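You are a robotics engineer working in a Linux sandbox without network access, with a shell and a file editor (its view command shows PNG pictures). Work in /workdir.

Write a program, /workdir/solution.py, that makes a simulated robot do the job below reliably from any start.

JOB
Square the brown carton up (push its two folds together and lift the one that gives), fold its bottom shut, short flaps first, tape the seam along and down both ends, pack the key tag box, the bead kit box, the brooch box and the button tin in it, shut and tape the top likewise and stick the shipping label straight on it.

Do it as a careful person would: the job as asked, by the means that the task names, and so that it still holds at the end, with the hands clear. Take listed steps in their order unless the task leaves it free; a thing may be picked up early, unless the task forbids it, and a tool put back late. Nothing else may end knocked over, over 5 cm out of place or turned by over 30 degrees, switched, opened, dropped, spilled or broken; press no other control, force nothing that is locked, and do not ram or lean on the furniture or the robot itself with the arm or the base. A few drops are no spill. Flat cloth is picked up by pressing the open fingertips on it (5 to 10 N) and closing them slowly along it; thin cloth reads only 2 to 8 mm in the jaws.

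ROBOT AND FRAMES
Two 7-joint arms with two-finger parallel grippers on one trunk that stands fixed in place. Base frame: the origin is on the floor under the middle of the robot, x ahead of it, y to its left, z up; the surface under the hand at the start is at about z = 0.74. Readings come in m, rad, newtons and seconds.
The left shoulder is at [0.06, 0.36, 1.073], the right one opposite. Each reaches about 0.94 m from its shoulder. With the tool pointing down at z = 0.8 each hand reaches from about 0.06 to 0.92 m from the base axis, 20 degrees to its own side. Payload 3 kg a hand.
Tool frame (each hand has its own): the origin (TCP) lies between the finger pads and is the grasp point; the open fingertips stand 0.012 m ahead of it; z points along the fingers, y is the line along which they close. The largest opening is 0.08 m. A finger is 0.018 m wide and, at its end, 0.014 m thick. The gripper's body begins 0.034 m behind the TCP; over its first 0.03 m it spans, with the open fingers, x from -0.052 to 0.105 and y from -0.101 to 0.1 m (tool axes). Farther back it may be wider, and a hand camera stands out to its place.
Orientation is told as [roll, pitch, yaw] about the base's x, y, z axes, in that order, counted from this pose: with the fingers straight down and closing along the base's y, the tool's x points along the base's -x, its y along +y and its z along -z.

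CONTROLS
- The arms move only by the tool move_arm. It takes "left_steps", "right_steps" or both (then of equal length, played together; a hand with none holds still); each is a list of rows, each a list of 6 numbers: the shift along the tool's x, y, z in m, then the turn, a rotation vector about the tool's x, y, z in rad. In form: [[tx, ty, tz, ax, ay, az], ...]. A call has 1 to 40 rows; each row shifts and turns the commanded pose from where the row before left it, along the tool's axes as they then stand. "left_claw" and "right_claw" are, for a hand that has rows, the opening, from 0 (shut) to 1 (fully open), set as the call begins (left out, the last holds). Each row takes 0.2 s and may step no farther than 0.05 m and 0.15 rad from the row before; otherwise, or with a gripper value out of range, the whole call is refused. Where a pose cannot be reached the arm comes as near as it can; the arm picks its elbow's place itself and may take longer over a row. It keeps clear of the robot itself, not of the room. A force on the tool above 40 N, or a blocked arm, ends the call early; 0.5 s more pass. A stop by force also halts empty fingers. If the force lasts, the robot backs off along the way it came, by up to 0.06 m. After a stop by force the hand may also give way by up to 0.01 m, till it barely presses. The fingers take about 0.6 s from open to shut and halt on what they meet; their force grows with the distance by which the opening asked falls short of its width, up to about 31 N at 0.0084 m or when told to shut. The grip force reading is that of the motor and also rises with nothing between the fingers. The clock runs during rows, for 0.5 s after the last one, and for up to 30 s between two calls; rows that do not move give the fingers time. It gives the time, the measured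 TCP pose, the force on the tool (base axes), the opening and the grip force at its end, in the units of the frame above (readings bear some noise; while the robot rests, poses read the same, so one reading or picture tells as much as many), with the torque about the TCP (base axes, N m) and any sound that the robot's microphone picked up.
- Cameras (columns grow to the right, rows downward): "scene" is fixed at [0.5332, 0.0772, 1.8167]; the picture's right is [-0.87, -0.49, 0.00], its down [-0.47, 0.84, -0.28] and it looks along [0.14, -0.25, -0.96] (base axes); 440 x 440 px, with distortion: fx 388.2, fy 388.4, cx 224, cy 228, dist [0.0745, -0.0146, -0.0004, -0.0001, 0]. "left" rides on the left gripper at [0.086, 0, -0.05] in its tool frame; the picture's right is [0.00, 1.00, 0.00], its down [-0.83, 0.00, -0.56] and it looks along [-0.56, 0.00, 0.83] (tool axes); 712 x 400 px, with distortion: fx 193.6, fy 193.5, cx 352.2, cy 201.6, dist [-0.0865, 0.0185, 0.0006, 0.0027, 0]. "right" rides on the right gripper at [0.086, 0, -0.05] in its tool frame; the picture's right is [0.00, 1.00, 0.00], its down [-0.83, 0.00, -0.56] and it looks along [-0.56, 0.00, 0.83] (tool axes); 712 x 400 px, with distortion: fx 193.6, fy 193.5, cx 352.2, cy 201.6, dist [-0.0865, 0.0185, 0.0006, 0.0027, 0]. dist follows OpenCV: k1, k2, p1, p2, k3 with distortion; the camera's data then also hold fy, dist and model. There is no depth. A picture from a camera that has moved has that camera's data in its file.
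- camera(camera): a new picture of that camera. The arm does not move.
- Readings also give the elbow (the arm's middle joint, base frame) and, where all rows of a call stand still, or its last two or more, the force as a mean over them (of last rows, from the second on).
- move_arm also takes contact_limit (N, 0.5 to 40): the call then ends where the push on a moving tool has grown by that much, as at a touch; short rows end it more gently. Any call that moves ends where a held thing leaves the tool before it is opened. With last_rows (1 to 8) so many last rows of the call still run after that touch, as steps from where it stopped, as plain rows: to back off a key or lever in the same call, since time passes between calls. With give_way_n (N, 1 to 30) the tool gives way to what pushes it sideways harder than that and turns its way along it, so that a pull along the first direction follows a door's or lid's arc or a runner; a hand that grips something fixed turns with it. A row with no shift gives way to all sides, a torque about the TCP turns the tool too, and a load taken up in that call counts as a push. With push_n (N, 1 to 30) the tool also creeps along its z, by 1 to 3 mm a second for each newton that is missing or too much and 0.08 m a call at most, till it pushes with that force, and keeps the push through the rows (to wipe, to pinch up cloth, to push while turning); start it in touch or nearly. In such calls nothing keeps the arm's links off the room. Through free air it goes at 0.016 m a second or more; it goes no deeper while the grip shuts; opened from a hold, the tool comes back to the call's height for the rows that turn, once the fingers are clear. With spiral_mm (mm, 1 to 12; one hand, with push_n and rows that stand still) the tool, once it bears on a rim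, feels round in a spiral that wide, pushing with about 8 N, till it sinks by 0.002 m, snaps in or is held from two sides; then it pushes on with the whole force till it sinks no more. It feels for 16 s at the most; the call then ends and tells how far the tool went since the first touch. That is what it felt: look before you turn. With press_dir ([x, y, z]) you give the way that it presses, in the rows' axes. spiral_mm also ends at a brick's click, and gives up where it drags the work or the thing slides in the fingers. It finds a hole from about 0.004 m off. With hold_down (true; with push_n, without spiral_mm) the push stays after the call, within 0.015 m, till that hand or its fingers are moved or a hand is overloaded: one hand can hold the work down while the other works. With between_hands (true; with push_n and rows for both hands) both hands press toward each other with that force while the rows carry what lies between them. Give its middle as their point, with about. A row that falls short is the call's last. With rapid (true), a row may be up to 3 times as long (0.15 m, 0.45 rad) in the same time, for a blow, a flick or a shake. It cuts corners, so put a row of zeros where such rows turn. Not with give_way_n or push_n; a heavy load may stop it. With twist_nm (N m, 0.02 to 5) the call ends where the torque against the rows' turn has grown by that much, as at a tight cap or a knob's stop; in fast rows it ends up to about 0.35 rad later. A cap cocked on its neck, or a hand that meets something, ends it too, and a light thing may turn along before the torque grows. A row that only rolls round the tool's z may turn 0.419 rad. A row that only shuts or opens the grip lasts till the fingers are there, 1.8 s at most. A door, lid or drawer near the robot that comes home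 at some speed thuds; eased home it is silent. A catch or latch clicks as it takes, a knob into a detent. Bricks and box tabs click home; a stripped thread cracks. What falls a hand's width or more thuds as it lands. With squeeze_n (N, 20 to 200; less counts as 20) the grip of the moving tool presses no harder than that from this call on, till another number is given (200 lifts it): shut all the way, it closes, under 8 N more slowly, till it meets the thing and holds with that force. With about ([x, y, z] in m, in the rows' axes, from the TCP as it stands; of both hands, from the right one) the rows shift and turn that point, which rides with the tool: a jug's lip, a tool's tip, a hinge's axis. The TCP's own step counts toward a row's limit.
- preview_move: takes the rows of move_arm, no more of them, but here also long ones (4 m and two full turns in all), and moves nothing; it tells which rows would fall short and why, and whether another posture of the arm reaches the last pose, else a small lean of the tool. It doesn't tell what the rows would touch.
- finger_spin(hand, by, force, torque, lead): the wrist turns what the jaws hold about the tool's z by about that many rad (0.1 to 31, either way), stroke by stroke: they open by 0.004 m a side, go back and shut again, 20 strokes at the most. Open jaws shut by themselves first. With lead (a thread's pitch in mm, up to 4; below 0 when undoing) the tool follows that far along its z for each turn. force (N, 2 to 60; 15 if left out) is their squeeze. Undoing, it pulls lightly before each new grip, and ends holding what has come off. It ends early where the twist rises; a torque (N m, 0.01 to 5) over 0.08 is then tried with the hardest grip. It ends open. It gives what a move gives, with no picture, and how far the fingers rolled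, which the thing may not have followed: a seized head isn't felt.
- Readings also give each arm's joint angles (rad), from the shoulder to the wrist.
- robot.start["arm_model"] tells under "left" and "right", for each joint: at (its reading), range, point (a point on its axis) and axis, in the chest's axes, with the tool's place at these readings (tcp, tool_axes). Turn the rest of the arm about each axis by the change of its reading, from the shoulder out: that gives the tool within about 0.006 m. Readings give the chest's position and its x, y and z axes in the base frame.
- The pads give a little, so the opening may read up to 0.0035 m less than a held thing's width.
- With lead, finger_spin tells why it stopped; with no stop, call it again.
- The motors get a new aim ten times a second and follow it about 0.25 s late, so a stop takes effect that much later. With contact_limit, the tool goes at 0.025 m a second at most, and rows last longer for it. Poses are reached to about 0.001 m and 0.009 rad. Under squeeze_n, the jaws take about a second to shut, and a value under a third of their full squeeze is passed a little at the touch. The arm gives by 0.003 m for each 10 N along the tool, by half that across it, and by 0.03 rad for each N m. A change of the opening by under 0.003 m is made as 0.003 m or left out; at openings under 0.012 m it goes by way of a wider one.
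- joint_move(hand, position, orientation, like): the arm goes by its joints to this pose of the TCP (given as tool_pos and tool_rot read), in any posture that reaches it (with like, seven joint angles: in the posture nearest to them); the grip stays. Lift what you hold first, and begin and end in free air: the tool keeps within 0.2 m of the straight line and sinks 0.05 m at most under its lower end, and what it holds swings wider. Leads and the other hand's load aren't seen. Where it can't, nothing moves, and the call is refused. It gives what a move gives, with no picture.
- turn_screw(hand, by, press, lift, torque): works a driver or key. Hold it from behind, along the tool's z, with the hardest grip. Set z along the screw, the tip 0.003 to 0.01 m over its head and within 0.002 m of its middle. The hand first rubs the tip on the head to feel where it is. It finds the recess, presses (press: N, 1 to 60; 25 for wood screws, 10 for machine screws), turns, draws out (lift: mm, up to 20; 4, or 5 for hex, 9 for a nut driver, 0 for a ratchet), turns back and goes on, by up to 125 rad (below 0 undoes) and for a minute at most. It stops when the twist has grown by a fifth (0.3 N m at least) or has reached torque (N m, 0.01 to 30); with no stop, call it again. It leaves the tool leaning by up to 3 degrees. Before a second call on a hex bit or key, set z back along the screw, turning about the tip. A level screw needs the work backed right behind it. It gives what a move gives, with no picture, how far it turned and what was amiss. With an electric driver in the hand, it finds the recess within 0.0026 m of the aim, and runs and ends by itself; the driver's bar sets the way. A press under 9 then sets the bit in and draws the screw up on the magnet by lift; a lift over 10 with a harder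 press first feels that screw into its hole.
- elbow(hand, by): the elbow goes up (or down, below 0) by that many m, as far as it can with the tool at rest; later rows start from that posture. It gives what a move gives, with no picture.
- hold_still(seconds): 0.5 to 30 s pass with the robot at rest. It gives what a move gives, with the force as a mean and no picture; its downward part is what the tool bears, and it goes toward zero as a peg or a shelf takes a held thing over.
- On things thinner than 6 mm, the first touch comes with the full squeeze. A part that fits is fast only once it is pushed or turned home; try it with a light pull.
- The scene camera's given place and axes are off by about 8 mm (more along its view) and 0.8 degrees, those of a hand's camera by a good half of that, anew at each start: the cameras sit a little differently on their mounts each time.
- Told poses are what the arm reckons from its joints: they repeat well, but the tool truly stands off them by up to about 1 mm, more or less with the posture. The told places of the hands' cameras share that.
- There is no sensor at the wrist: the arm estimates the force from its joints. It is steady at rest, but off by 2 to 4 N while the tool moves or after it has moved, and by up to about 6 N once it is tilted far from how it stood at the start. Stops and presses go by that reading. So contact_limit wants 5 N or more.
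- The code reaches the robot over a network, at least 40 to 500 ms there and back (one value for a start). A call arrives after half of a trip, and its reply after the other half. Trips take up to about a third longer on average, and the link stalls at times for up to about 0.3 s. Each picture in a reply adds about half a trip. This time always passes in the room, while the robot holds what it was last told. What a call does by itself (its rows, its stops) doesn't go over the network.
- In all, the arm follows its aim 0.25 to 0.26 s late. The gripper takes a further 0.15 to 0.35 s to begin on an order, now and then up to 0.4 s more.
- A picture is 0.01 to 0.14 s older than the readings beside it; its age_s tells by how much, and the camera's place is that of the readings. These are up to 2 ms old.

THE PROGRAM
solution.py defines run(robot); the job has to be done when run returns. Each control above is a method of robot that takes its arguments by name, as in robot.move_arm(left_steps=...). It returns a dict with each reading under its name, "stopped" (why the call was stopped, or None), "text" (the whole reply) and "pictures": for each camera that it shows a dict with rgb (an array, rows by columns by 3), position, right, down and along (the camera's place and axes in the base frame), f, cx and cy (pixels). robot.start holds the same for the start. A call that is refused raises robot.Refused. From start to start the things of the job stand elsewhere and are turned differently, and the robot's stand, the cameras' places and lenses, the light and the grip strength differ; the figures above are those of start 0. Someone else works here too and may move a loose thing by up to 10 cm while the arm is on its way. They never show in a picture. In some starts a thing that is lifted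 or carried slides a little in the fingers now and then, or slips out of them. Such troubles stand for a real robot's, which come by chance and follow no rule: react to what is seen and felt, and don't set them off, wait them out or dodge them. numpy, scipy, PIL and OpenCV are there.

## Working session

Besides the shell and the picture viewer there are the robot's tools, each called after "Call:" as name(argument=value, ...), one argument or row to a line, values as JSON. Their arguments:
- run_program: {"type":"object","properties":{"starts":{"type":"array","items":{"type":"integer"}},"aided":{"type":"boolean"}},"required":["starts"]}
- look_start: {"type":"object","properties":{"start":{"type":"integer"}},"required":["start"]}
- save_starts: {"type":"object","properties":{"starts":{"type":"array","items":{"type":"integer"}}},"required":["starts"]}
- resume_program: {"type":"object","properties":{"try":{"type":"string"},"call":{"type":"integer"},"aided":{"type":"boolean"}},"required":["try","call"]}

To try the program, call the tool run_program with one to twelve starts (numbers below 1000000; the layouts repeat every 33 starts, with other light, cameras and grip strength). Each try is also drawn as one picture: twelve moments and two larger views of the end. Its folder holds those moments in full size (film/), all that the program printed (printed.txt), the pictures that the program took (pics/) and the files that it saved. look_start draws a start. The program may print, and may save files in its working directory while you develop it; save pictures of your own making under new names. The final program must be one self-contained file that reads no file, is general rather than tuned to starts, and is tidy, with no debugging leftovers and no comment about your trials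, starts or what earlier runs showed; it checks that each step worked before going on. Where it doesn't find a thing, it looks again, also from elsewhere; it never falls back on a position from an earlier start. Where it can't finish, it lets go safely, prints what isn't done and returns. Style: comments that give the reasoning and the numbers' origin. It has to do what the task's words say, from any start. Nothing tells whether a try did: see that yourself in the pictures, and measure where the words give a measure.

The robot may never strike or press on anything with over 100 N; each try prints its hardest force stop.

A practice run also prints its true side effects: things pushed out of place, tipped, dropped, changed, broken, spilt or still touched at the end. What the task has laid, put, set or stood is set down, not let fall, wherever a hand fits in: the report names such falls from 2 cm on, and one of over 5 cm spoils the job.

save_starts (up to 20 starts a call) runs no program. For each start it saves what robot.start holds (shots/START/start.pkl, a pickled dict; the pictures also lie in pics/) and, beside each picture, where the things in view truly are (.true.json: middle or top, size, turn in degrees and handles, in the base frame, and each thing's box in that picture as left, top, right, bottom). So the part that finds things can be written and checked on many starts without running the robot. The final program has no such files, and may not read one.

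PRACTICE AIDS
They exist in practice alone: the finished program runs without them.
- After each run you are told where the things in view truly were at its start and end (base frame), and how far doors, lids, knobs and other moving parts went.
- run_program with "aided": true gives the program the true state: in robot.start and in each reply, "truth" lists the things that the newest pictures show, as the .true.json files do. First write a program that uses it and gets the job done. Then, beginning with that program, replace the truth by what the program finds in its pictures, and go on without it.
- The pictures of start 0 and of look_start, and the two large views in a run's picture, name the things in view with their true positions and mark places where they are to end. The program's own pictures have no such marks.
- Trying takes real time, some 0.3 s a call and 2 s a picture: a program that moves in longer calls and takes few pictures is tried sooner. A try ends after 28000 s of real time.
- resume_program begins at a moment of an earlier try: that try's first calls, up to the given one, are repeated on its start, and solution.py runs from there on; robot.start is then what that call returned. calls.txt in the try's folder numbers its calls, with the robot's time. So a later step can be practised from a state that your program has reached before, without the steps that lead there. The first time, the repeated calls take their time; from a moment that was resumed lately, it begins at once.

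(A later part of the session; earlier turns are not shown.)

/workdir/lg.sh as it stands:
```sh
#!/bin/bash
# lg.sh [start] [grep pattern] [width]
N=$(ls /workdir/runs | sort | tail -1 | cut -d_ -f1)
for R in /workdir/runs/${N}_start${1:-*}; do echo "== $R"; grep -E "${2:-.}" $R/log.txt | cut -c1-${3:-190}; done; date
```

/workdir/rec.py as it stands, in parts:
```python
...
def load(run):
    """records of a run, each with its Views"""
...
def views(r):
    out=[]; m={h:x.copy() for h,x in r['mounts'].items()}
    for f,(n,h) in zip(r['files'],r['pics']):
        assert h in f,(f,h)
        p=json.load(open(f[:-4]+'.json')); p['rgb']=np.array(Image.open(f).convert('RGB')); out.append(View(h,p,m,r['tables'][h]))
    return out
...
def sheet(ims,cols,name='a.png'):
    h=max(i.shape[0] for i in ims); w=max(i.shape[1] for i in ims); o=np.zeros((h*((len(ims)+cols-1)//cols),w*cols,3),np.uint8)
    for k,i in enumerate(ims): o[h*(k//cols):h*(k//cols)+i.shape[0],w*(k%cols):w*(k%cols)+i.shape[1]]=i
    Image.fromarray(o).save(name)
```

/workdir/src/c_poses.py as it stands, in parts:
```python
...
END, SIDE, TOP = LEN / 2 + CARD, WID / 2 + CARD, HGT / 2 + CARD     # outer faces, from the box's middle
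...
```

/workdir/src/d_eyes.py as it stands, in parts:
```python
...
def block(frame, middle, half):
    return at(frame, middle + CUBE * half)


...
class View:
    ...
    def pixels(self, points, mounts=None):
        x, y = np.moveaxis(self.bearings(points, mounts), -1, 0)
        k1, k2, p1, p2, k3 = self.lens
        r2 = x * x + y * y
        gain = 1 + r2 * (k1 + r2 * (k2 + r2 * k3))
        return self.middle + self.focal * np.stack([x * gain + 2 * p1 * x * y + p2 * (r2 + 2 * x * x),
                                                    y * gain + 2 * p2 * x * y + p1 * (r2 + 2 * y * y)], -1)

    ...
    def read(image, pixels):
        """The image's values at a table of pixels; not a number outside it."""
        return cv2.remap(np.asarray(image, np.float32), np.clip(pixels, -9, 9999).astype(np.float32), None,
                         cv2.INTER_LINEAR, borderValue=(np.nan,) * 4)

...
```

```bash
cd /workdir; ./lg.sh '*' "STEP|CHECK|FAIL|DONE|>>|REF" 200
```

```text
== /workdir/runs/108_start18
STEP 0 looking at the table call 0 t0 site [0.62 -0.11]
STEP 1 making room call 19 t34 site [0.62 -0.11]
#29 t60  L [0.604 0.189 0.824] F[1.4 -0.6 -1.4] w0.0490 >> stopped in row 4 (left hand): the held thing left the tool; the commanded pose is now the measured one
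FAILED making room Slipped('what was held has left the hand') arrive:297 < move:285 < pick:1238 < put_aside:1259 < make_room:1150
#41 t80  L [0.54 0.34 0.766] F[0.3 -0.2 3] w0.0588 >> stopped in row 5 (left hand): the force on the tool changed by as much as was asked; the commanded pose now lies on the row's line, as far along a
#52 t101  L [0.64 0.379 0.761] F[-1.5 -1.2 2.7] w0.0441 >> stopped in row 5 (left hand): the force on the tool changed by as much as was asked; the commanded pose now lies on the row's line, as far al
#63 t123  L [0.52 0.441 0.768] F[-0.6 -1.5 2.1] w0.0473 >> stopped in row 5 (left hand): the force on the tool changed by as much as was asked; the commanded pose now lies on the row's line, as far al
STEP 2 squaring the carton up call 95 t188 site [0.55 -0.09]
STEP 3 standing it bottom up call 121 t243 site [0.55 -0.09]
STEP 4 folding the bottom call 135 t281 site [0.55 -0.09]
STEP 5 taping the bottom call 186 t391 site [0.55 -0.09]
  CHECK#186 taped -1 False top 0.03 wall -0.00 share 0.03
  CHECK#186 taped 1 False top 0.02 wall 0.00 share 0.00
#225 t471  R [0.714 -0.329 0.988] F[5.1 -4.2 -6.4] w0.0221 >> heard: rip, rip
#230 t480  R [0.64 -0.23 1.103] F[-0.6 0.8 3.2] w0.0221 >> heard: rip
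#232 t485  R [0.569 -0.138 1.103] F[0.5 -2.9 7.1] w0.0221 >> heard: rip, rip
#233 t488  R [0.615 -0.196 1.2] F[-0.5 -0.2 -4.3] w0.0221 >> heard: snap
  CHECK#246 taped -1 False top 0.00 wall -0.00 share 0.18
  CHECK#246 taped 1 False top -0.13 wall 0.11 share 0.29
#267 t571  R [0.718 -0.329 0.941] F[3.6 -1.5 -2.6] w0.0221 >> heard: rip
#269 t575  R [0.717 -0.328 0.988] F[2.6 -1.7 -3.3] w0.0221 >> heard: rip
#274 t584  R [0.642 -0.227 1.103] F[-0.5 -0.3 1.9] w0.0221 >> heard: rip
#276 t589  R [0.572 -0.136 1.102] F[0 0.2 7.1] w0.0221 >> heard: rip, rip
#277 t592  R [0.617 -0.194 1.2] F[-1 0.5 -3] w0.0221 >> heard: snap
#281 t609  R [0.603 -0.479 0.77] F[-3.4 0.4 -1.5] w0.0221 >> stopped in row 5 (right hand): the force on the tool changed by as much as was asked; the commanded pose now lies on the row's line, as far
  CHECK#290 taped -1 False top 0.01 wall -0.00 share 0.18
  CHECK#290 taped 1 False top -0.12 wall 0.09 share 0.29
#311 t672  R [0.716 -0.33 0.942] F[2.9 -2.4 -3.8] w0.0221 >> heard: rip
#313 t676  R [0.715 -0.329 0.988] F[1.6 -4.1 -3] w0.0221 >> heard: rip
#319 t686  R [0.64 -0.229 1.102] F[-0.1 -0.2 3.7] w0.0221 >> heard: rip
#320 t690  R [0.57 -0.136 1.102] F[-0.2 -0.2 5.6] w0.0221 >> heard: rip, rip
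#321 t693  R [0.616 -0.196 1.201] F[0.4 2.7 -5.8] w0.0221 >> heard: snap
  CHECK#334 taped -1 False top 0.00 wall -0.01 share 0.18
  CHECK#334 taped 1 False top -0.13 wall 0.09 share 0.32
FAILED taping the bottom Trouble('the tape does not hold') tape:1443 < watched:1781
  CHECK#341 taped -1 False top 0.01 wall 0.01 share 0.18
  CHECK#341 taped 1 False top -0.15 wall 0.12 share 0.32
#363 t793  R [0.717 -0.328 0.988] F[3.4 -2.4 -5.1] w0.0221 >> heard: rip, rip
#368 t802  R [0.641 -0.229 1.103] F[0.5 1.5 -1.9] w0.0221 >> heard: rip
#370 t807  R [0.57 -0.138 1.102] F[-0.5 0.9 5.8] w0.0221 >> heard: rip, rip
#371 t810  R [0.616 -0.196 1.2] F[-1.6 1.3 -3.6] w0.0221 >> heard: snap
#375 t827  R [0.603 -0.48 0.77] F[-1.9 1 -1.9] w0.0221 >> stopped in row 5 (right hand): the force on the tool changed by as much as was asked; the commanded pose now lies on the row's line, as far al
  CHECK#384 taped -1 False top 0.00 wall 0.00 share 0.18
  CHECK#384 taped 1 False top -0.10 wall 0.11 share 0.26
#407 t894  R [0.714 -0.329 0.989] F[3.7 -5.2 -5.2] w0.0221 >> heard: rip, rip
#413 t905  R [0.64 -0.23 1.102] F[-2.2 1.7 5.6] w0.0221 >> heard: rip
#415 t910  R [0.57 -0.137 1.103] F[-2 0.1 -2.3] w0.0221 >> heard: rip, rip
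#416 t912  R [0.615 -0.196 1.201] F[-0.6 -0.3 -2.8] w0.0221 >> heard: snap
  CHECK#429 taped -1 False top 0.01 wall 0.00 share 0.18
  CHECK#429 taped 1 False top -0.13 wall 0.11 share 0.29
#449 t990  R [0.717 -0.331 0.942] F[-1.8 0.6 -3.9] w0.0221 >> heard: rip
#455 t999  R [0.714 -0.329 0.989] F[2.5 -5.3 -6.2] w0.0221 >> heard: rip
#460 t1008  R [0.64 -0.229 1.103] F[-0.9 3 2.3] w0.0221 >> heard: rip
#462 t1013  R [0.571 -0.137 1.102] F[0.2 1.1 7] w0.0221 >> heard: rip, rip
#463 t1016  R [0.616 -0.197 1.201] F[-1.7 -1.1 -3.6] w0.0221 >> heard: snap
  CHECK#476 taped -1 False top 0.00 wall -0.00 share 0.18
  CHECK#476 taped 1 False top -0.12 wall 0.11 share 0.26
FAILED taping the bottom Trouble('the tape does not hold') tape:1443 < watched:1781
  CHECK#483 taped -1 False top -0.00 wall 0.00 share 0.18
  CHECK#483 taped 1 False top -0.15 wall 0.12 share 0.32
#505 t1118  R [0.715 -0.328 0.988] F[3.7 -3.7 -1.7] w0.0221 >> heard: rip, rip
#511 t1128  R [0.639 -0.23 1.103] F[-0.9 2.3 4.5] w0.0221 >> heard: rip
#512 t1132  R [0.569 -0.139 1.102] F[-1.1 0.8 4.9] w0.0221 >> heard: rip, rip
#513 t1134  R [0.614 -0.197 1.2] F[-0.1 2.3 -5.5] w0.0221 >> heard: snap
#517 t1151  R [0.603 -0.479 0.77] F[-1.4 1.5 -3.5] w0.0221 >> stopped in row 5 (right hand): the force on the tool changed by as much as was asked; the commanded pose now lies on the row's line, as fa
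  CHECK#526 taped -1 False top 0.00 wall 0.00 share 0.18
  CHECK#526 taped 1 False top -0.10 wall 0.10 share 0.26
#547 t1220  R [0.716 -0.33 0.942] F[0.1 -1.4 -2.2] w0.0221 >> heard: rip
#549 t1224  R [0.714 -0.328 0.988] F[3.6 -3.4 -4.7] w0.0221 >> heard: rip
#555 t1234  R [0.64 -0.229 1.102] F[-1.8 0 4.2] w0.0221 >> heard: rip
#556 t1238  R [0.569 -0.137 1.102] F[-1.4 1 5.1] w0.0221 >> heard: rip, rip
#557 t1241  R [0.614 -0.196 1.2] F[-2.1 0.9 -3.7] w0.0221 >> heard: snap
#558 t1250  R [0.64 -0.447 1.063] F[-1.6 0.7 0.2] w0.0000 >> heard: thud | stopped in row 40 (right hand): the held thing left the tool; the commanded pose is now the measured one
FAILED taping the bottom Slipped('what was held has left the hand') arrive:297 < move:285 < put_gun:1500 < tape:1452 < watched:1781
== /workdir/runs/108_start19
STEP 0 looking at the table call 0 t0 site [0.62 -0.11]
STEP 1 making room call 19 t38 site [0.62 -0.11]
#31 t71  L [0.781 0.12 0.762] F[-0.2 0.1 0.3] w0.0500 >> stopped in row 5 (left hand): the force on the tool changed by as much as was asked; the commanded pose now lies on the row's line, as far alon
#42 t93  L [0.539 0.241 0.769] F[0.3 0.1 -0.5] w0.0470 >> stopped in row 5 (left hand): the force on the tool changed by as much as was asked; the commanded pose now lies on the row's line, as far alo
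#53 t115  L [0.66 0.24 0.762] F[0.3 1 0.6] w0.0435 >> stopped in row 5 (left hand): the force on the tool changed by as much as was asked; the commanded pose now lies on the row's line, as far along a
#65 t140  L [0.781 0.219 0.766] F[-0.2 1.6 -0.3] w0.0586 >> stopped in row 5 (left hand): the force on the tool changed by as much as was asked; the commanded pose now lies on the row's line, as far a
STEP 2 squaring the carton up call 82 t176 site [0.6 -0.11]
STEP 3 standing it bottom up call 108 t236 site [0.6 -0.11]
STEP 4 folding the bottom call 123 t279 site [0.6 -0.11]
STEP 5 taping the bottom call 198 t455 site [0.6 -0.11]
  CHECK#198 taped -1 False top 0.01 wall 0.00 share 0.06
  CHECK#198 taped 1 False top -0.00 wall -0.01 share 0.00
#232 t533  R [0.782 -0.345 0.988] F[0.4 -4.7 -4.4] w0.0219 >> heard: rip, rip
#237 t543  R [0.701 -0.245 1.106] F[-1.3 0.3 3.2] w0.0219 >> heard: rip
#238 t547  R [0.626 -0.156 1.105] F[-2.4 -2.6 1.3] w0.0219 >> heard: rip, rip
#239 t550  R [0.674 -0.214 1.2] F[-2.4 -0.4 -5.9] w0.0219 >> heard: snap
#240 t558  R [0.697 -0.587 1.053] F[-1.8 1.3 -1.6] w0.0000 >> heard: thud | stopped in row 36 (right hand): the held thing left the tool; the commanded pose is now the measured one
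FAILED taping the bottom Slipped('what was held has left the hand') arrive:297 < move:285 < put_gun:1500 < tape:1452 < watched:1781
  CHECK#269 taped -1 False top 0.00 wall 0.00 share 0.18
  CHECK#269 taped 1 False top nan wall nan share 0.00
FAILED taping the bottom Trouble('the right hand feels nothing where the carton should be') feel:1064 < run_tape:1491 < tape:1451 < watched:1781
  CHECK#310 taped -1 False top 0.00 wall 0.00 share 0.18
  CHECK#310 taped 1 False top -0.20 wall 0.08 share 0.35
#323 t740  R [0.686 -0.636 0.96] F[-2.2 -0.5 -1.7] w0.0000 >> heard: thud | stopped in row 6 (right hand): the held thing left the tool; the commanded pose is now the measured one
FAILED taping the bottom Slipped('what was held has left the hand') arrive:297 < move:285 < take_gun:1486 < tape:1449 < watched:1781
== /workdir/runs/108_start22
STEP 0 looking at the table call 0 t0 site [0.62 -0.11]
STEP 1 making room call 19 t39 site [0.62 -0.11]
#34 t79  L [0.68 0.2 0.766] F[-1.2 1.5 -0.3] w0.0590 >> stopped in row 5 (left hand): the force on the tool changed by as much as was asked; the commanded pose now lies on the row's line, as far along
#58 t130  L [0.52 0.24 0.768] F[-1.8 0.1 -0.6] w0.0473 >> stopped in row 5 (left hand): the force on the tool changed by as much as was asked; the commanded pose now lies on the row's line, as far alo
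STEP 2 squaring the carton up call 86 t195 site [0.58 -0.11]
STEP 3 standing it bottom up call 113 t262 site [0.58 -0.11]
STEP 4 folding the bottom call 129 t308 site [0.58 -0.11]
STEP 5 taping the bottom call 181 t434 site [0.58 -0.11]
  CHECK#181 taped -1 False top 0.03 wall -0.01 share 0.00
  CHECK#181 taped 1 False top 0.02 wall -0.00 share 0.00
#216 t514  R [0.751 -0.345 0.988] F[7.7 -8.9 -7.6] w0.0221 >> heard: rip, rip
#221 t524  R [0.675 -0.246 1.103] F[1.8 -2.8 -0.1] w0.0221 >> heard: rip
#223 t530  R [0.603 -0.155 1.103] F[1.4 -3.5 3.2] w0.0221 >> heard: rip, rip
#224 t532  R [0.649 -0.214 1.2] F[1 -1.5 -6.6] w0.0221 >> heard: snap
  CHECK#237 taped -1 False top 0.01 wall -0.01 share 0.18
  CHECK#237 taped 1 False top -0.15 wall 0.11 share 0.35
#257 t615  R [0.753 -0.344 0.941] F[6.6 -7.7 -7.4] w0.0221 >> heard: rip
#258 t618  R [0.752 -0.343 0.988] F[6.8 -8.8 -8.3] w0.0221 >> heard: rip
#264 t630  R [0.675 -0.243 1.102] F[2.4 -4.2 2.2] w0.0221 >> heard: rip
#265 t634  R [0.602 -0.152 1.102] F[1.6 -4.4 3.8] w0.0221 >> heard: rip, rip
#266 t636  R [0.65 -0.211 1.2] F[2.6 -1.8 -6.6] w0.0221 >> heard: snap
#269 t651  R [0.625 -0.637 0.77] F[-0.5 -1.3 -1.8] w0.0221 >> stopped in row 5 (right hand): the force on the tool changed by as much as was asked; the commanded pose now lies on the row's line, as fa
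  CHECK#279 taped -1 False top 0.00 wall -0.01 share 0.18
  CHECK#279 taped 1 False top -0.14 wall 0.12 share 0.29
#300 t722  R [0.752 -0.345 0.988] F[4.3 -7.9 -7.3] w0.0221 >> heard: rip, rip
#306 t733  R [0.674 -0.244 1.103] F[2.2 -2.7 1.2] w0.0221 >> heard: rip
#307 t737  R [0.602 -0.153 1.103] F[3.3 -3.7 1.1] w0.0221 >> heard: rip, rip
#308 t740  R [0.648 -0.212 1.2] F[1.6 -3.1 -5.6] w0.0221 >> heard: snap
#311 t754  R [0.624 -0.638 0.77] F[-0.9 -2.4 -3.2] w0.0221 >> stopped in row 5 (right hand): the force on the tool changed by as much as was asked; the commanded pose now lies on the row's line, as fa
  CHECK#321 taped -1 False top 0.00 wall -0.00 share 0.18
  CHECK#321 taped 1 False top -0.14 wall 0.10 share 0.29
FAILED taping the bottom Trouble('the tape does not hold') tape:1443 < watched:1781
  CHECK#328 taped -1 False top 0.01 wall -0.00 share 0.18
  CHECK#328 taped 1 False top -0.17 wall 0.12 share 0.35
#350 t842  R [0.749 -0.345 0.988] F[7.3 -7.7 -6.6] w0.0221 >> heard: rip, rip
#355 t852  R [0.674 -0.246 1.104] F[1 -3.9 -4.1] w0.0221 >> heard: rip
#357 t857  R [0.602 -0.155 1.103] F[2.7 -4.3 0.1] w0.0221 >> heard: rip, rip
#358 t860  R [0.648 -0.215 1.2] F[1.3 -2.1 -5.7] w0.0221 >> heard: snap
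#361 t875  R [0.624 -0.638 0.77] F[0.4 -1 -3.3] w0.0221 >> stopped in row 5 (right hand): the force on the tool changed by as much as was asked; the commanded pose now lies on the row's line, as far a
  CHECK#371 taped -1 False top 0.01 wall -0.00 share 0.18
  CHECK#371 taped 1 False top -0.14 wall 0.10 share 0.32
#391 t949  R [0.752 -0.345 0.942] F[4.9 -9 -6.3] w0.0221 >> heard: rip
#392 t951  R [0.752 -0.345 0.988] F[3.9 -7.3 -6.7] w0.0221 >> heard: rip
#398 t963  R [0.674 -0.245 1.103] F[2.6 -4.2 1.3] w0.0221 >> heard: rip
#399 t967  R [0.602 -0.154 1.102] F[3.3 -3.2 1.1] w0.0221 >> heard: rip, rip
#400 t970  R [0.648 -0.213 1.201] F[1.8 -3.1 -7] w0.0221 >> heard: snap
  CHECK#413 taped -1 False top 0.01 wall -0.00 share 0.18
  CHECK#413 taped 1 False top -0.14 wall 0.11 share 0.29
#440 t1066  R [0.674 -0.245 1.103] F[1.8 -2.4 1.5] w0.0221 >> heard: rip
#441 t1070  R [0.602 -0.154 1.103] F[3.1 -3.5 1.5] w0.0221 >> heard: rip, rip
#442 t1073  R [0.648 -0.213 1.201] F[1.8 -1.7 -7.4] w0.0221 >> heard: snap
  CHECK#455 taped -1 False top 0.00 wall 0.00 share 0.18
  CHECK#455 taped 1 False top -0.14 wall 0.11 share 0.32
FAILED taping the bottom Trouble('the tape does not hold') tape:1443 < watched:1781
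  CHECK#462 taped -1 False top 0.00 wall 0.01 share 0.18
  CHECK#462 taped 1 False top -0.15 wall 0.12 share 0.35
#482 t1170  R [0.751 -0.346 0.941] F[5.3 -7.6 -7.3] w0.0221 >> heard: rip
#484 t1175  R [0.75 -0.344 0.988] F[4.1 -6.9 -8] w0.0221 >> heard: rip
#490 t1186  R [0.673 -0.246 1.102] F[1.8 -2.8 0.9] w0.0221 >> heard: rip
#491 t1190  R [0.6 -0.155 1.102] F[1.7 -4 1.9] w0.0221 >> heard: rip, rip
#492 t1193  R [0.647 -0.213 1.201] F[1.3 -3 -8.4] w0.0221 >> heard: snap
  CHECK#505 taped -1 False top 0.01 wall 0.01 share 0.18
  CHECK#505 taped 1 False top -0.14 wall 0.11 share 0.29
#527 t1280  R [0.752 -0.343 0.987] F[4.2 -7.1 -9.9] w0.0221 >> heard: rip, rip
#532 t1290  R [0.673 -0.244 1.103] F[2.4 -2.8 0.3] w0.0221 >> heard: rip
#534 t1295  R [0.601 -0.154 1.103] F[2.7 -4.4 1.8] w0.0221 >> heard: rip, rip
#535 t1298  R [0.648 -0.212 1.199] F[0.2 -2.7 -7.7] w0.0221 >> heard: snap
#538 t1312  R [0.625 -0.637 0.77] F[-0.2 -2 -3.5] w0.0221 >> stopped in row 5 (right hand): the force on the tool changed by as much as was asked; the commanded pose now lies on the row's line, as far
  CHECK#548 taped -1 False top 0.01 wall -0.01 share 0.18
  CHECK#548 taped 1 False top -0.15 wall 0.12 share 0.35
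#570 t1385  R [0.752 -0.343 0.988] F[5.1 -7.9 -6.9] w0.0221 >> heard: rip, rip
#575 t1395  R [0.673 -0.244 1.104] F[2.7 -4 0.6] w0.0221 >> heard: rip
#577 t1400  R [0.6 -0.154 1.103] F[2.7 -3.9 1.8] w0.0221 >> heard: rip, rip
#578 t1403  R [0.648 -0.212 1.2] F[2 -2.3 -8.1] w0.0221 >> heard: snap
#581 t1418  R [0.625 -0.638 0.77] F[0.9 -3 -1.6] w0.0221 >> stopped in row 5 (right hand): the force on the tool changed by as much as was asked; the commanded pose now lies on the row's line, as far 
  CHECK#591 taped -1 False top 0.01 wall -0.00 share 0.18
  CHECK#591 taped 1 False top -0.14 wall 0.11 share 0.29
FAILED taping the bottom Trouble('the tape does not hold') tape:1443 < watched:1781
== /workdir/runs/108_start4
STEP 0 looking at the table call 0 t0 site [0.62 -0.11]
STEP 1 making room call 19 t34 site [0.62 -0.11]
#31 t63  L [0.627 0.221 0.762] F[0 0.5 0.7] w0.0500 >> stopped in row 5 (left hand): the force on the tool changed by as much as was asked; the commanded pose now lies on the row's line, as far along 
#42 t81  L [0.492 0.26 0.768] F[-0.2 0.7 0] w0.0435 >> stopped in row 5 (left hand): the force on the tool changed by as much as was asked; the commanded pose now lies on the row's line, as far along 
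#54 t103  L [0.454 0.36 0.768] F[0.2 0.7 0.9] w0.0469 >> stopped in row 5 (left hand): the force on the tool changed by as much as was asked; the commanded pose now lies on the row's line, as far alon
#64 t118  L [0.65 0.023 0.823] F[-0.3 0.7 -1.3] w0.0507 >> stopped in row 4 (left hand): the held thing left the tool; the commanded pose is now the measured one
FAILED making room Slipped('what was held has left the hand') arrive:297 < move:285 < pick:1238 < put_aside:1259 < make_room:1150
#75 t133  L [0.649 0.024 0.848] F[0.4 1.4 -0.5] w0.0428 >> stopped in row 1 (left hand): the held thing left the tool; the commanded pose is now the measured one
FAILED making room Slipped('what was held has left the hand') arrive:297 < move:285 < put_aside:1265 < make_room:1150 < watched:1781
#87 t152  L [0.722 0.2 0.767] F[1.4 0.7 0.2] w0.0585 >> stopped in row 5 (left hand): the force on the tool changed by as much as was asked; the commanded pose now lies on the row's line, as far along
STEP 2 squaring the carton up call 103 t183 site [0.54 -0.1]
STEP 3 standing it bottom up call 129 t238 site [0.54 -0.1]
STEP 4 folding the bottom call 144 t279 site [0.54 -0.1]
FAILED folding the bottom Trouble('a finger has come down on the rim') crease:1396 < fold:1370 < watched:1781
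STEP 5 taping the bottom call 214 t424 site [0.54 -0.1]
  CHECK#214 taped -1 False top 0.01 wall -0.01 share 0.00
  CHECK#214 taped 1 False top 0.02 wall 0.00 share 0.00
#248 t496  R [0.715 -0.334 0.942] F[1.5 -2.7 -2.1] w0.0221 >> heard: rip
#250 t500  R [0.714 -0.332 0.988] F[1.9 -3.5 -5.1] w0.0221 >> heard: rip
#256 t509  R [0.636 -0.234 1.103] F[-0.8 0.3 3] w0.0221 >> heard: rip
#257 t513  R [0.564 -0.143 1.103] F[-0.6 -0.2 3.5] w0.0221 >> heard: rip, rip
#258 t515  R [0.611 -0.201 1.2] F[-1.8 1.8 -3.9] w0.0221 >> heard: snap
#261 t529  R [0.56 -0.596 0.77] F[-1.6 0.9 -2.9] w0.0221 >> stopped in row 5 (right hand): the force on the tool changed by as much as was asked; the commanded pose now lies on the row's line, as far 
  CHECK#272 taped -1 False top -0.00 wall 0.00 share 0.18
  CHECK#272 taped 1 False top -0.14 wall 0.10 share 0.29
#287 t578  R [0.56 -0.595 0.866] F[-0.6 1.4 0.5] w0.0000 >> stopped in row 3 (right hand): the held thing left the tool; the commanded pose is now the measured one
FAILED taping the bottom Slipped('what was held has left the hand') arrive:297 < move:285 < take_gun:1486 < tape:1449 < watched:1781
#308 t613  R [0.555 -0.591 0.881] F[-2 0.5 0.2] w0.0000 >> stopped in row 4 (right hand): the held thing left the tool; the commanded pose is now the measured one
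FAILED taping the bottom Slipped('what was held has left the hand') arrive:297 < move:285 < take_gun:1486 < tape:1436 < watched:1781
  CHECK#332 taped -1 False top 0.00 wall 0.01 share 0.18
  CHECK#332 taped 1 False top nan wall nan share 0.00
#352 t700  R [0.717 -0.332 0.988] F[0.6 -2.1 -4.5] w0.0221 >> heard: rip, rip
#357 t708  R [0.638 -0.232 1.104] F[-0.8 1 2.4] w0.0221 >> heard: rip
#359 t713  R [0.565 -0.142 1.104] F[-0.8 1.3 5.5] w0.0221 >> heard: rip, rip
#360 t715  R [0.612 -0.201 1.2] F[-1.2 1.2 -1.7] w0.0221 >> heard: snap
#362 t726  R [0.561 -0.597 0.949] F[-0.5 0.8 0.2] w0.0000 >> heard: thud | stopped in row 5 (right hand): the held thing left the tool; the commanded pose is now the measured one
FAILED taping the bottom Slipped('what was held has left the hand') arrive:297 < move:285 < put_gun:1501 < tape:1452 < watched:1781
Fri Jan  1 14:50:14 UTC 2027
```

```bash
cd /workdir && cat rec.py v.py kk.py; ls runs/108_start19 runs/108_start19/pics | head -120 | tr '\n' ' '; sed -n '/^#238 /,$p' runs/108_start19/log.txt | cut -c1-200
```

```text
exec(open('/workdir/kk.py').read())
import pickle,sys,json,re
from PIL import Image
def load(run):
    """records of a run, each with its Views"""
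    d=glob.glob('/workdir/runs/%s'%run)[0]; R=pickle.load(open(d+'/record.pkl','rb'))
    files=sorted(glob.glob(d+'/pics/*.png'),key=lambda f:int(f.split('/')[-1].split('_')[0]))
    later=[f for f in files if not f.split('/')[-1].startswith('000')]
    order=sorted({p for r in R for p in r['pics'] if p[0]})
    name={}
    for r in R:
        for p,k in zip(r['pics'],r.get('ordinals',[])): 
            if p[0]: name[p]=later[k]
    for k,p in enumerate(order): name.setdefault(p,later[k] if k<len(later) else None)
    cache={}
    for r in R:
        r['files']=[name[p] if p[0] else d+'/pics/000_%s.png'%p[1] for p in r['pics']]
    return R
def views(r):
    out=[]; m={h:x.copy() for h,x in r['mounts'].items()}
    for f,(n,h) in zip(r['files'],r['pics']):
        assert h in f,(f,h)
        p=json.load(open(f[:-4]+'.json')); p['rgb']=np.array(Image.open(f).convert('RGB')); out.append(View(h,p,m,r['tables'][h]))
    return out
def overlay(v,ev,solids,pad=25,scale=4):
    uv=v.pixels(np.vstack(solids)); x0,y0=np.maximum(uv.min(0).astype(int)-pad,0); x1,y1=np.minimum(uv.max(0).astype(int)+pad,(712,400))
    b=cv2.applyColorMap(np.clip(ev*200,0,255).astype(np.uint8),cv2.COLORMAP_TURBO)[y0:y1,x0:x1,::-1] if ev.ndim==2 else ev[y0:y1,x0:x1]
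    b=cv2.resize(b,None,fx=scale,fy=scale,interpolation=0)
    for p in v.pixels(v.outline(solids)[0]@np.vstack(solids)): cv2.circle(b,tuple(((p+0.5-(x0,y0))*scale).astype(int)),2 if scale>2 else 1,(255,255,255),-1)
    return b
def sheet(ims,cols,name='a.png'):
    h=max(i.shape[0] for i in ims); w=max(i.shape[1] for i in ims); o=np.zeros((h*((len(ims)+cols-1)//cols),w*cols,3),np.uint8)
    for k,i in enumerate(ims): o[h*(k//cols):h*(k//cols)+i.shape[0],w*(k%cols):w*(k%cols)+i.shape[1]]=i
    Image.fromarray(o).save(name)
import sys, numpy as np
from PIL import Image, ImageDraw
# usage: v.py out cols scale file[:x0,y0,x1,y1][:r180] ...
out,cols,scale=sys.argv[1],int(sys.argv[2]),float(sys.argv[3])
ims=[]
for f in sys.argv[4:]:
    p=f.split(':'); im=Image.open(p[0]).convert('RGB')
    for q in p[1:]:
        if q[0]=='r': im=im.rotate(int(q[1:]),expand=True)
        else: im=im.crop(tuple(map(int,q.split(','))))
    im=im.resize((int(im.width*scale),int(im.height*scale)),Image.LANCZOS)
    ImageDraw.Draw(im).text((3,3),p[0].split('/')[-1],fill='yellow')
    ims.append(im)
w=max(i.width for i in ims);h=max(i.height for i in ims)
o=Image.new('RGB',(w*cols,h*((len(ims)+cols-1)//cols)))
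for k,i in enumerate(ims): o.paste(i,(w*(k%cols),h*(k//cols)))
o.save(out)
import os,glob; os.chdir('/workdir/tmp')
for f in sorted(glob.glob('/workdir/src/[a-z]_*.py')): exec(compile(open(f).read(),f,'exec'))
np.set_printoptions(precision=3,suppress=True,linewidth=170)
def show(h,q,path,every=4):
    tr=list(follow(h,q,path))
    for Q,P,F in tr[::every]+tr[-1:]: print(Q[0],'E',P[0,3],'W',P[0,4],'%.2f@%d'%(F.min(),F.argmin()+1))
runs/108_start19: calls.txt film film.png log.txt pics printed.txt record.pkl solution.py state_00.pkl state_01.pkl state_02.pkl state_03.pkl state_04.pkl state_05.pkl  runs/108_start19/pics: 000_left.json 000_left.png 000_right.json 000_right.png 000_scene.json 000_scene.png 006_left.json 006_left.png 007_right.json 007_right.png 015_left.json 015_left.png 016_right.json 016_right.png 022_left.json 022_left.png 023_right.json 023_right.png 031_left.json 031_left.png 046_left.json 046_left.png 060_left.json 060_left.png 075_left.json 075_left.png 093_left.json 093_left.png 094_right.json 094_right.png 103_left.json 103_left.png 104_right.json 104_right.png 110_left.json 110_left.png 111_right.json 111_right.png 133_left.json 133_left.png 134_right.json 134_right.png 152_left.json 152_left.png 153_right.json 153_right.png 171_right.json 171_right.png 172_left.json 172_left.png 188_right.json 188_right.png 189_left.json 189_left.png 205_right.json 205_right.png 206_left.json 206_left.png 215_right.json 215_right.png 216_left.json 216_left.png 225_right.json 225_right.png 226_left.json 226_left.png 235_right.json 235_right.png 236_left.json 236_left.png 250_left.json 250_left.png 251_right.json 251_right.png 260_right.json 260_right.png 283_scene.json 283_scene.png 292_left.json 292_left.png 293_right.json 293_right.png 298_right.json 298_right.png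 302_right.json 302_right.png 320_right.json 320_right.png 338_scene.json 338_scene.png 355_left.json 355_left.png 356_right.json 356_right.png 364_right.json 364_right.png 371_scene.json 371_scene.png #238 t547  R [0.626 -0.156 1.105] F[-2.4 -2.6 1.3] w0.0219 >> heard: rip, rip
#239 t550  R [0.674 -0.214 1.2] F[-2.4 -0.4 -5.9] w0.0219 >> heard: snap
#240 t558  R [0.697 -0.587 1.053] F[-1.8 1.3 -1.6] w0.0000 >> heard: thud | stopped in row 36 (right hand): the held thing left the tool; the commanded pose is now the measured one
FAILED taping the bottom Slipped('what was held has left the hand') arrive:297 < move:285 < put_gun:1500 < tape:1452 < watched:1781
  TRUTH#241  bbf=90 btf=0 bw=90 fbf=90 ftf=1 lbf=90 ltf=0 lw=90 rbf=91 carton [0.537, -0.167, 0.866] yaw -50.0 tilt 90
#242 t559  L [0.537 -0.047 0.934] F[-0.5 1.9 0.6] w0.0799 
#243 t562  L [0.524 -0.031 1.015] F[-1.9 1.5 -0.6] w0.0799 
#244 t563  R [0.697 -0.587 1.053] F[-3 -0.7 -1.3] w0.0140 
#245 t566  R [0.686 -0.598 1.14] F[-2.8 0 -2.3] w0.0140 
#246 t573  L [0.49 0.033 1.186] F[-1.7 0.8 -0.6] w0.0799 
#247 t574  R [0.685 -0.596 1.139] F[-1.4 -0.5 0.1] w0.0140 
#248 t579 joint_move R [0.596 -0.3 1.18] F[-1.6 -0.5 0.2] w0.0140 q[0.94 -0.14 -0.89 1.92 0.25 1.3 -1.58] 
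#249 t581  L [0.49 0.032 1.186] F[-0.5 1.3 -0.8] w0.0799 R [0.596 -0.3 1.18] F[-1.7 -0.6 0.2] w0.0797 
  SEE#251 box at [0.596 -0.117 -50.222] skew -3 flaps [84 88 89 88] e -0.3 1.4 1.0 s0.63 true z0.866 [91 90 90 90] walls [90 90 90]
#252 t583  R [0.596 -0.3 1.18] F[-1.7 -0.6 0.1] w0.0797 
#253 t588 joint_move R [0.69 -0.638 1.101] F[-3.1 -1 -1.1] w0.0797 q[0.4 0.48 -1.08 1.7 0.96 1.11 1.72] 
#254 t590  R [0.69 -0.638 0.939] F[-2 -0.8 0.4] w0.0797 
  SEE#255 gun at [0.737 -0.53 67.003] e -1.1 0.9 2.0 s0.54
#256 t593  R [0.69 -0.638 1.1] F[-1.2 0.2 -5] w0.0797 
#257 t594 joint_move R [0.684 -0.549 1.1] F[-1 -1.5 -0.8] w0.0797 q[0.5 0.66 -1.26 1.57 1.07 1.59 1.12] 
#258 t596  R [0.736 -0.574 0.938] F[-0.5 -0.2 -2.4] w0.0797 
  SEE#259 gun at [0.737 -0.529 66.742] e -0.9 1.7 1.7 s0.73
#260 t599  R [0.736 -0.572 0.829] F[-3.2 -1.2 -0.1] w0.0497 
#261 t600  R [0.737 -0.573 0.771] F[-3.7 -1.1 3.1] w0.0497 
#262 t602  R [0.736 -0.573 0.77] F[-3.7 -1.6 1.2] w0.0219 
#263 t604  R [0.736 -0.572 0.798] F[-2.6 -1.8 -6.7] w0.0219 
#264 t608  R [0.686 -0.637 0.989] F[-1.8 2 -5] w0.0219 
#265 t609  R [0.686 -0.637 0.988] F[-2.3 0.9 -5.1] w0.0219 
#266 t612  R [0.687 -0.636 0.783] F[-3.2 -1.5 -3.9] w0.0219 
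#267 t613  R [0.687 -0.637 0.77] F[-2.6 -2.2 2.8] w0.0219 
#268 t616  R [0.687 -0.637 0.771] F[-1.3 -1.5 1.5] w0.0500 
#269 t618  R [0.686 -0.636 0.919] F[-2.4 -1.2 -3.6] w0.0500 
  CHECK#269 taped -1 False top 0.00 wall 0.00 share 0.18
  CHECK#269 taped 1 False top nan wall nan share 0.00
#270 t620  R [0.686 -0.637 1.1] F[-2.6 -1.5 -2.9] w0.0500 
#271 t626  L [0.537 -0.046 1.106] F[-1.3 2.2 -0.8] w0.0799 
#272 t628  L [0.536 -0.047 1.011] F[-1.4 1 -1.2] w0.0799 
#273 t631  L [0.537 -0.047 0.934] F[-0.6 1.5 -0.9] w0.0799 
#274 t632  R [0.686 -0.637 1.1] F[-2.5 0 -1.9] w0.0500 
#275 t634  R [0.687 -0.637 0.938] F[-3.1 -0.5 -1.2] w0.0799 
  SEE#276 gun at [0.715 -0.603 25.14] e -0.8 2.6 1.1 s0.86
#277 t636  R [0.686 -0.635 0.83] F[-2.2 0.3 -1.4] w0.0500 
#278 t638  R [0.686 -0.635 0.771] F[-1.3 0 2.6] w0.0500 
#279 t640  R [0.686 -0.635 0.771] F[-1 -1 1.1] w0.0219 
#280 t642  R [0.686 -0.635 0.799] F[-3.2 0.5 -6.6] w0.0219 
#281 t650  R [0.81 -0.373 1.075] F[-2.4 -0.3 -3.4] w0.0219 
#282 t652  R [0.792 -0.352 0.941] F[-3.3 -0.9 -2.7] w0.0219 
#283 t654  R [0.792 -0.351 0.941] F[-3.2 -1 -3] w0.0219 
#284 t655  R [0.79 -0.348 0.941] F[-1.5 -1.8 -3.2] w0.0219 
#285 t656  R [0.788 -0.345 0.941] F[-0.3 -1.7 -3.8] w0.0219 
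#286 t658  R [0.786 -0.343 0.941] F[0.3 -1.3 -4.9] w0.0219 
#287 t659  R [0.783 -0.341 0.941] F[-0.3 -2.3 -5.1] w0.0219 
#288 t660  R [0.782 -0.338 0.941] F[-0.5 -2.9 -4.8] w0.0219 
#289 t662  R [0.78 -0.336 0.941] F[-0.2 -2.9 -4.4] w0.0219 
#290 t663  R [0.779 -0.334 0.941] F[-0.6 -1.9 -4] w0.0219 
#291 t665  R [0.776 -0.331 0.941] F[-0.9 -1.8 -3.5] w0.0219 
#292 t666  R [0.774 -0.328 0.941] F[-1.2 -0.9 -2.6] w0.0219 
FAILED taping the bottom Trouble('the right hand feels nothing where the carton should be') feel:1064 < run_tape:1491 < tape:1451 < watched:1781
  TRUTH#293  bbf=90 bw=90 fbf=90 ftf=1 lbf=90 ltf=0 lw=90 rbf=91 carton [0.526, -0.152, 0.866] yaw -49.0 tilt 90 gun [0.758, -0.311, 0.902] yaw 131.0 tilt 89
#294 t669  R [0.774 -0.328 1.022] F[-3.6 -0.5 -6.6] w0.0219 
#295 t676  R [0.687 -0.637 1.04] F[-2.9 0.4 -3.6] w0.0219 
#296 t680  R [0.687 -0.636 0.784] F[-1.7 -0.6 -4.1] w0.0219 
#297 t682  R [0.687 -0.636 0.77] F[-2.8 -0.4 2.6] w0.0219 
#298 t684  R [0.687 -0.636 0.771] F[-2.6 -1.2 -0.6] w0.0500 
#299 t686  R [0.686 -0.637 0.919] F[-2.3 0.2 -1.3] w0.0500 
#300 t687  L [0.537 -0.047 0.934] F[-1.9 1.4 -0.7] w0.0799 
#301 t690  L [0.523 -0.03 1.016] F[-2.1 1.1 -1.6] w0.0799 
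#302 t691  R [0.687 -0.637 0.919] F[-2 -0.3 -0.5] w0.0640 
#303 t694  R [0.674 -0.642 1.006] F[-0.7 -1.2 -4.1] w0.0640 
#304 t700  L [0.491 0.033 1.188] F[-0.9 0.7 -1.6] w0.0799 
#305 t702  R [0.674 -0.642 1.102] F[-2.3 0.5 -2.9] w0.0640 
#306 t707 joint_move R [0.596 -0.299 1.18] F[-2.1 -1 -3] w0.0640 q[1.47 -0.42 -1.28 1.92 -0.06 1.28 -1.35] 
#307 t708  L [0.491 0.033 1.18] F[-0.2 0.5 -0.8] w0.0799 
#308 t710  L [0.491 0.033 1.18] F[-0.3 0.3 -1] w0.0799 R [0.596 -0.299 1.18] F[-2.3 -1.2 -3] w0.0799 
  SEE#310 box at [0.583 -0.1 -49.486] skew -3 flaps [85 89 88 90] e -1.2 1.6 1.0 s0.72 true z0.866 [91 90 90 90] walls [90 90 90]
  CHECK#310 taped -1 False top 0.00 wall 0.00 share 0.18
  CHECK#310 taped 1 False top -0.20 wall 0.08 share 0.35
#311 t712  R [0.596 -0.299 1.18] F[-2.2 -1.1 -3] w0.0799 
#312 t717 joint_move R [0.686 -0.637 1.1] F[-2.4 0.1 -1.1] w0.0799 q[0.43 0.48 -1.1 1.72 0.97 1.1 1.72] 
#313 t723  L [0.523 -0.03 1.099] F[-1.1 1.7 -0.8] w0.0799 
#314 t724  L [0.523 -0.031 1.004] F[-0.7 1.8 0] w0.0799 
#315 t727  L [0.523 -0.03 0.933] F[-1.1 0.2 15.3] w0.0799 
#316 t729  R [0.686 -0.637 1.1] F[-1.9 -1.6 -3.2] w0.0799 
#317 t731  R [0.686 -0.637 0.94] F[-1 0.3 -0.7] w0.0799 
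  SEE#318 gun at [0.716 -0.603 24.98] e -0.2 2.4 1.0 s0.88
#319 t733  R [0.687 -0.635 0.829] F[-1.9 0.1 0.9] w0.0500 
#320 t735  R [0.687 -0.634 0.771] F[-2.1 0.2 2.9] w0.0500 
#321 t737  R [0.687 -0.635 0.771] F[-3.9 2.2 4.1] w0.0219 
#322 t738  R [0.687 -0.634 0.8] F[-3.1 -1.8 -6.2] w0.0219 
#323 t740  R [0.686 -0.636 0.96] F[-2.2 -0.5 -1.7] w0.0000 >> heard: thud | stopped in row 6 (right hand): the held thing left the tool; the commanded pose is now the measured one
FAILED taping the bottom Slipped('what was held has left the hand') arrive:297 < move:285 < take_gun:1486 < tape:1449 < watched:1781
  TRUTH#324  bbf=90 btf=0 bw=90 fbf=90 ftf=1 lbf=90 ltf=0 lw=90 rbf=91 carton [0.525, -0.152, 0.866] yaw -49.0 tilt 90
GAVE UP
```

```bash
cd /workdir && cat > tmp/t1.py <<'E'
exec(open('/workdir/rec.py').read())
ims=[]
for run,idx in (('108_start18',(3,)),('108_start19',(-1,)),('108_start22',(3,)),('108_start4',(3,))):
    R=[r for r in load(run) if r['name']=='taped']
    for i in idx:
        for r in (R[i-1],R[i]):
            v=views(r)[0]; box,end=r['args']
            rgb=np.array(Image.open(r['files'][0]).convert('RGB'))
            uv=v.pixels(block(box,0,(END,SIDE,TOP))); x0,y0=np.maximum(uv.min(0).astype(int)-8,0); x1,y1=uv.max(0).astype(int)+8
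            a=cv2.resize(rgb[y0:y1,x0:x1],None,fx=3,fy=3,interpolation=cv2.INTER_CUBIC)
            b=cv2.resize(cv2.applyColorMap(np.clip((v.tint[...,1]+0.8)*300,0,255).astype(np.uint8),cv2.COLORMAP_TURBO)[y0:y1,x0:x1,::-1],None,fx=3,fy=3,interpolation=0)
            ims+=[a,b]
sheet(ims,4)
E
python3 tmp/t1.py; grep -A4 -E "^#(281|375) " runs/108_start18/log.txt | cut -c1-330; grep -E "^#(23[4-7]|32[5-7]) " runs/108_start18/log.txt | cut -c1-150
```

```text
#281 t609  R [0.603 -0.479 0.77] F[-3.4 0.4 -1.5] w0.0221 >> stopped in row 5 (right hand): the force on the tool changed by as much as was asked; the commanded pose now lies on the row's line, as far along as the tool got
#282 t610  R [0.604 -0.479 0.771] F[-2.6 0.1 1.6] w0.0499 
#283 t612  R [0.602 -0.479 0.918] F[-1.3 1.5 0.9] w0.0499 
#284 t614  L [0.486 -0.022 1.011] F[0.1 -0.1 -0.7] w0.0800 
#285 t621  L [0.365 0.34 1.164] F[1.4 -2.1 0.9] w0.0800 
--
#375 t827  R [0.603 -0.48 0.77] F[-1.9 1 -1.9] w0.0221 >> stopped in row 5 (right hand): the force on the tool changed by as much as was asked; the commanded pose now lies on the row's line, as far along as the tool got
#376 t828  R [0.603 -0.479 0.771] F[-3.1 0.5 2.8] w0.0499 
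#377 t830  R [0.603 -0.479 0.919] F[-1.5 0.2 -0.3] w0.0499 
#378 t832  L [0.483 -0.025 1.01] F[-0.6 -1.6 0.4] w0.0800 
#379 t839  L [0.365 0.341 1.164] F[0.1 -1.2 0.9] w0.0800 
#234 t496  R [0.639 -0.447 1.063] F[-1.5 -0.1 -4.6] w0.0221 
#235 t498  R [0.604 -0.479 1.039] F[-1.7 1.1 -3.8] w0.0221 
#236 t502  R [0.604 -0.479 0.784] F[-2.2 0.2 -2.3] w0.0221 
#237 t503  R [0.604 -0.479 0.77] F[-0.9 0.5 4.2] w0.0221 
#325 t708  R [0.603 -0.479 0.77] F[-1.2 1.4 3.2] w0.0221 
#326 t710  R [0.603 -0.478 0.771] F[-0.7 1.4 2.5] w0.0499 
#327 t712  R [0.602 -0.48 0.919] F[-1.8 -0.5 0.1] w0.0499 
```

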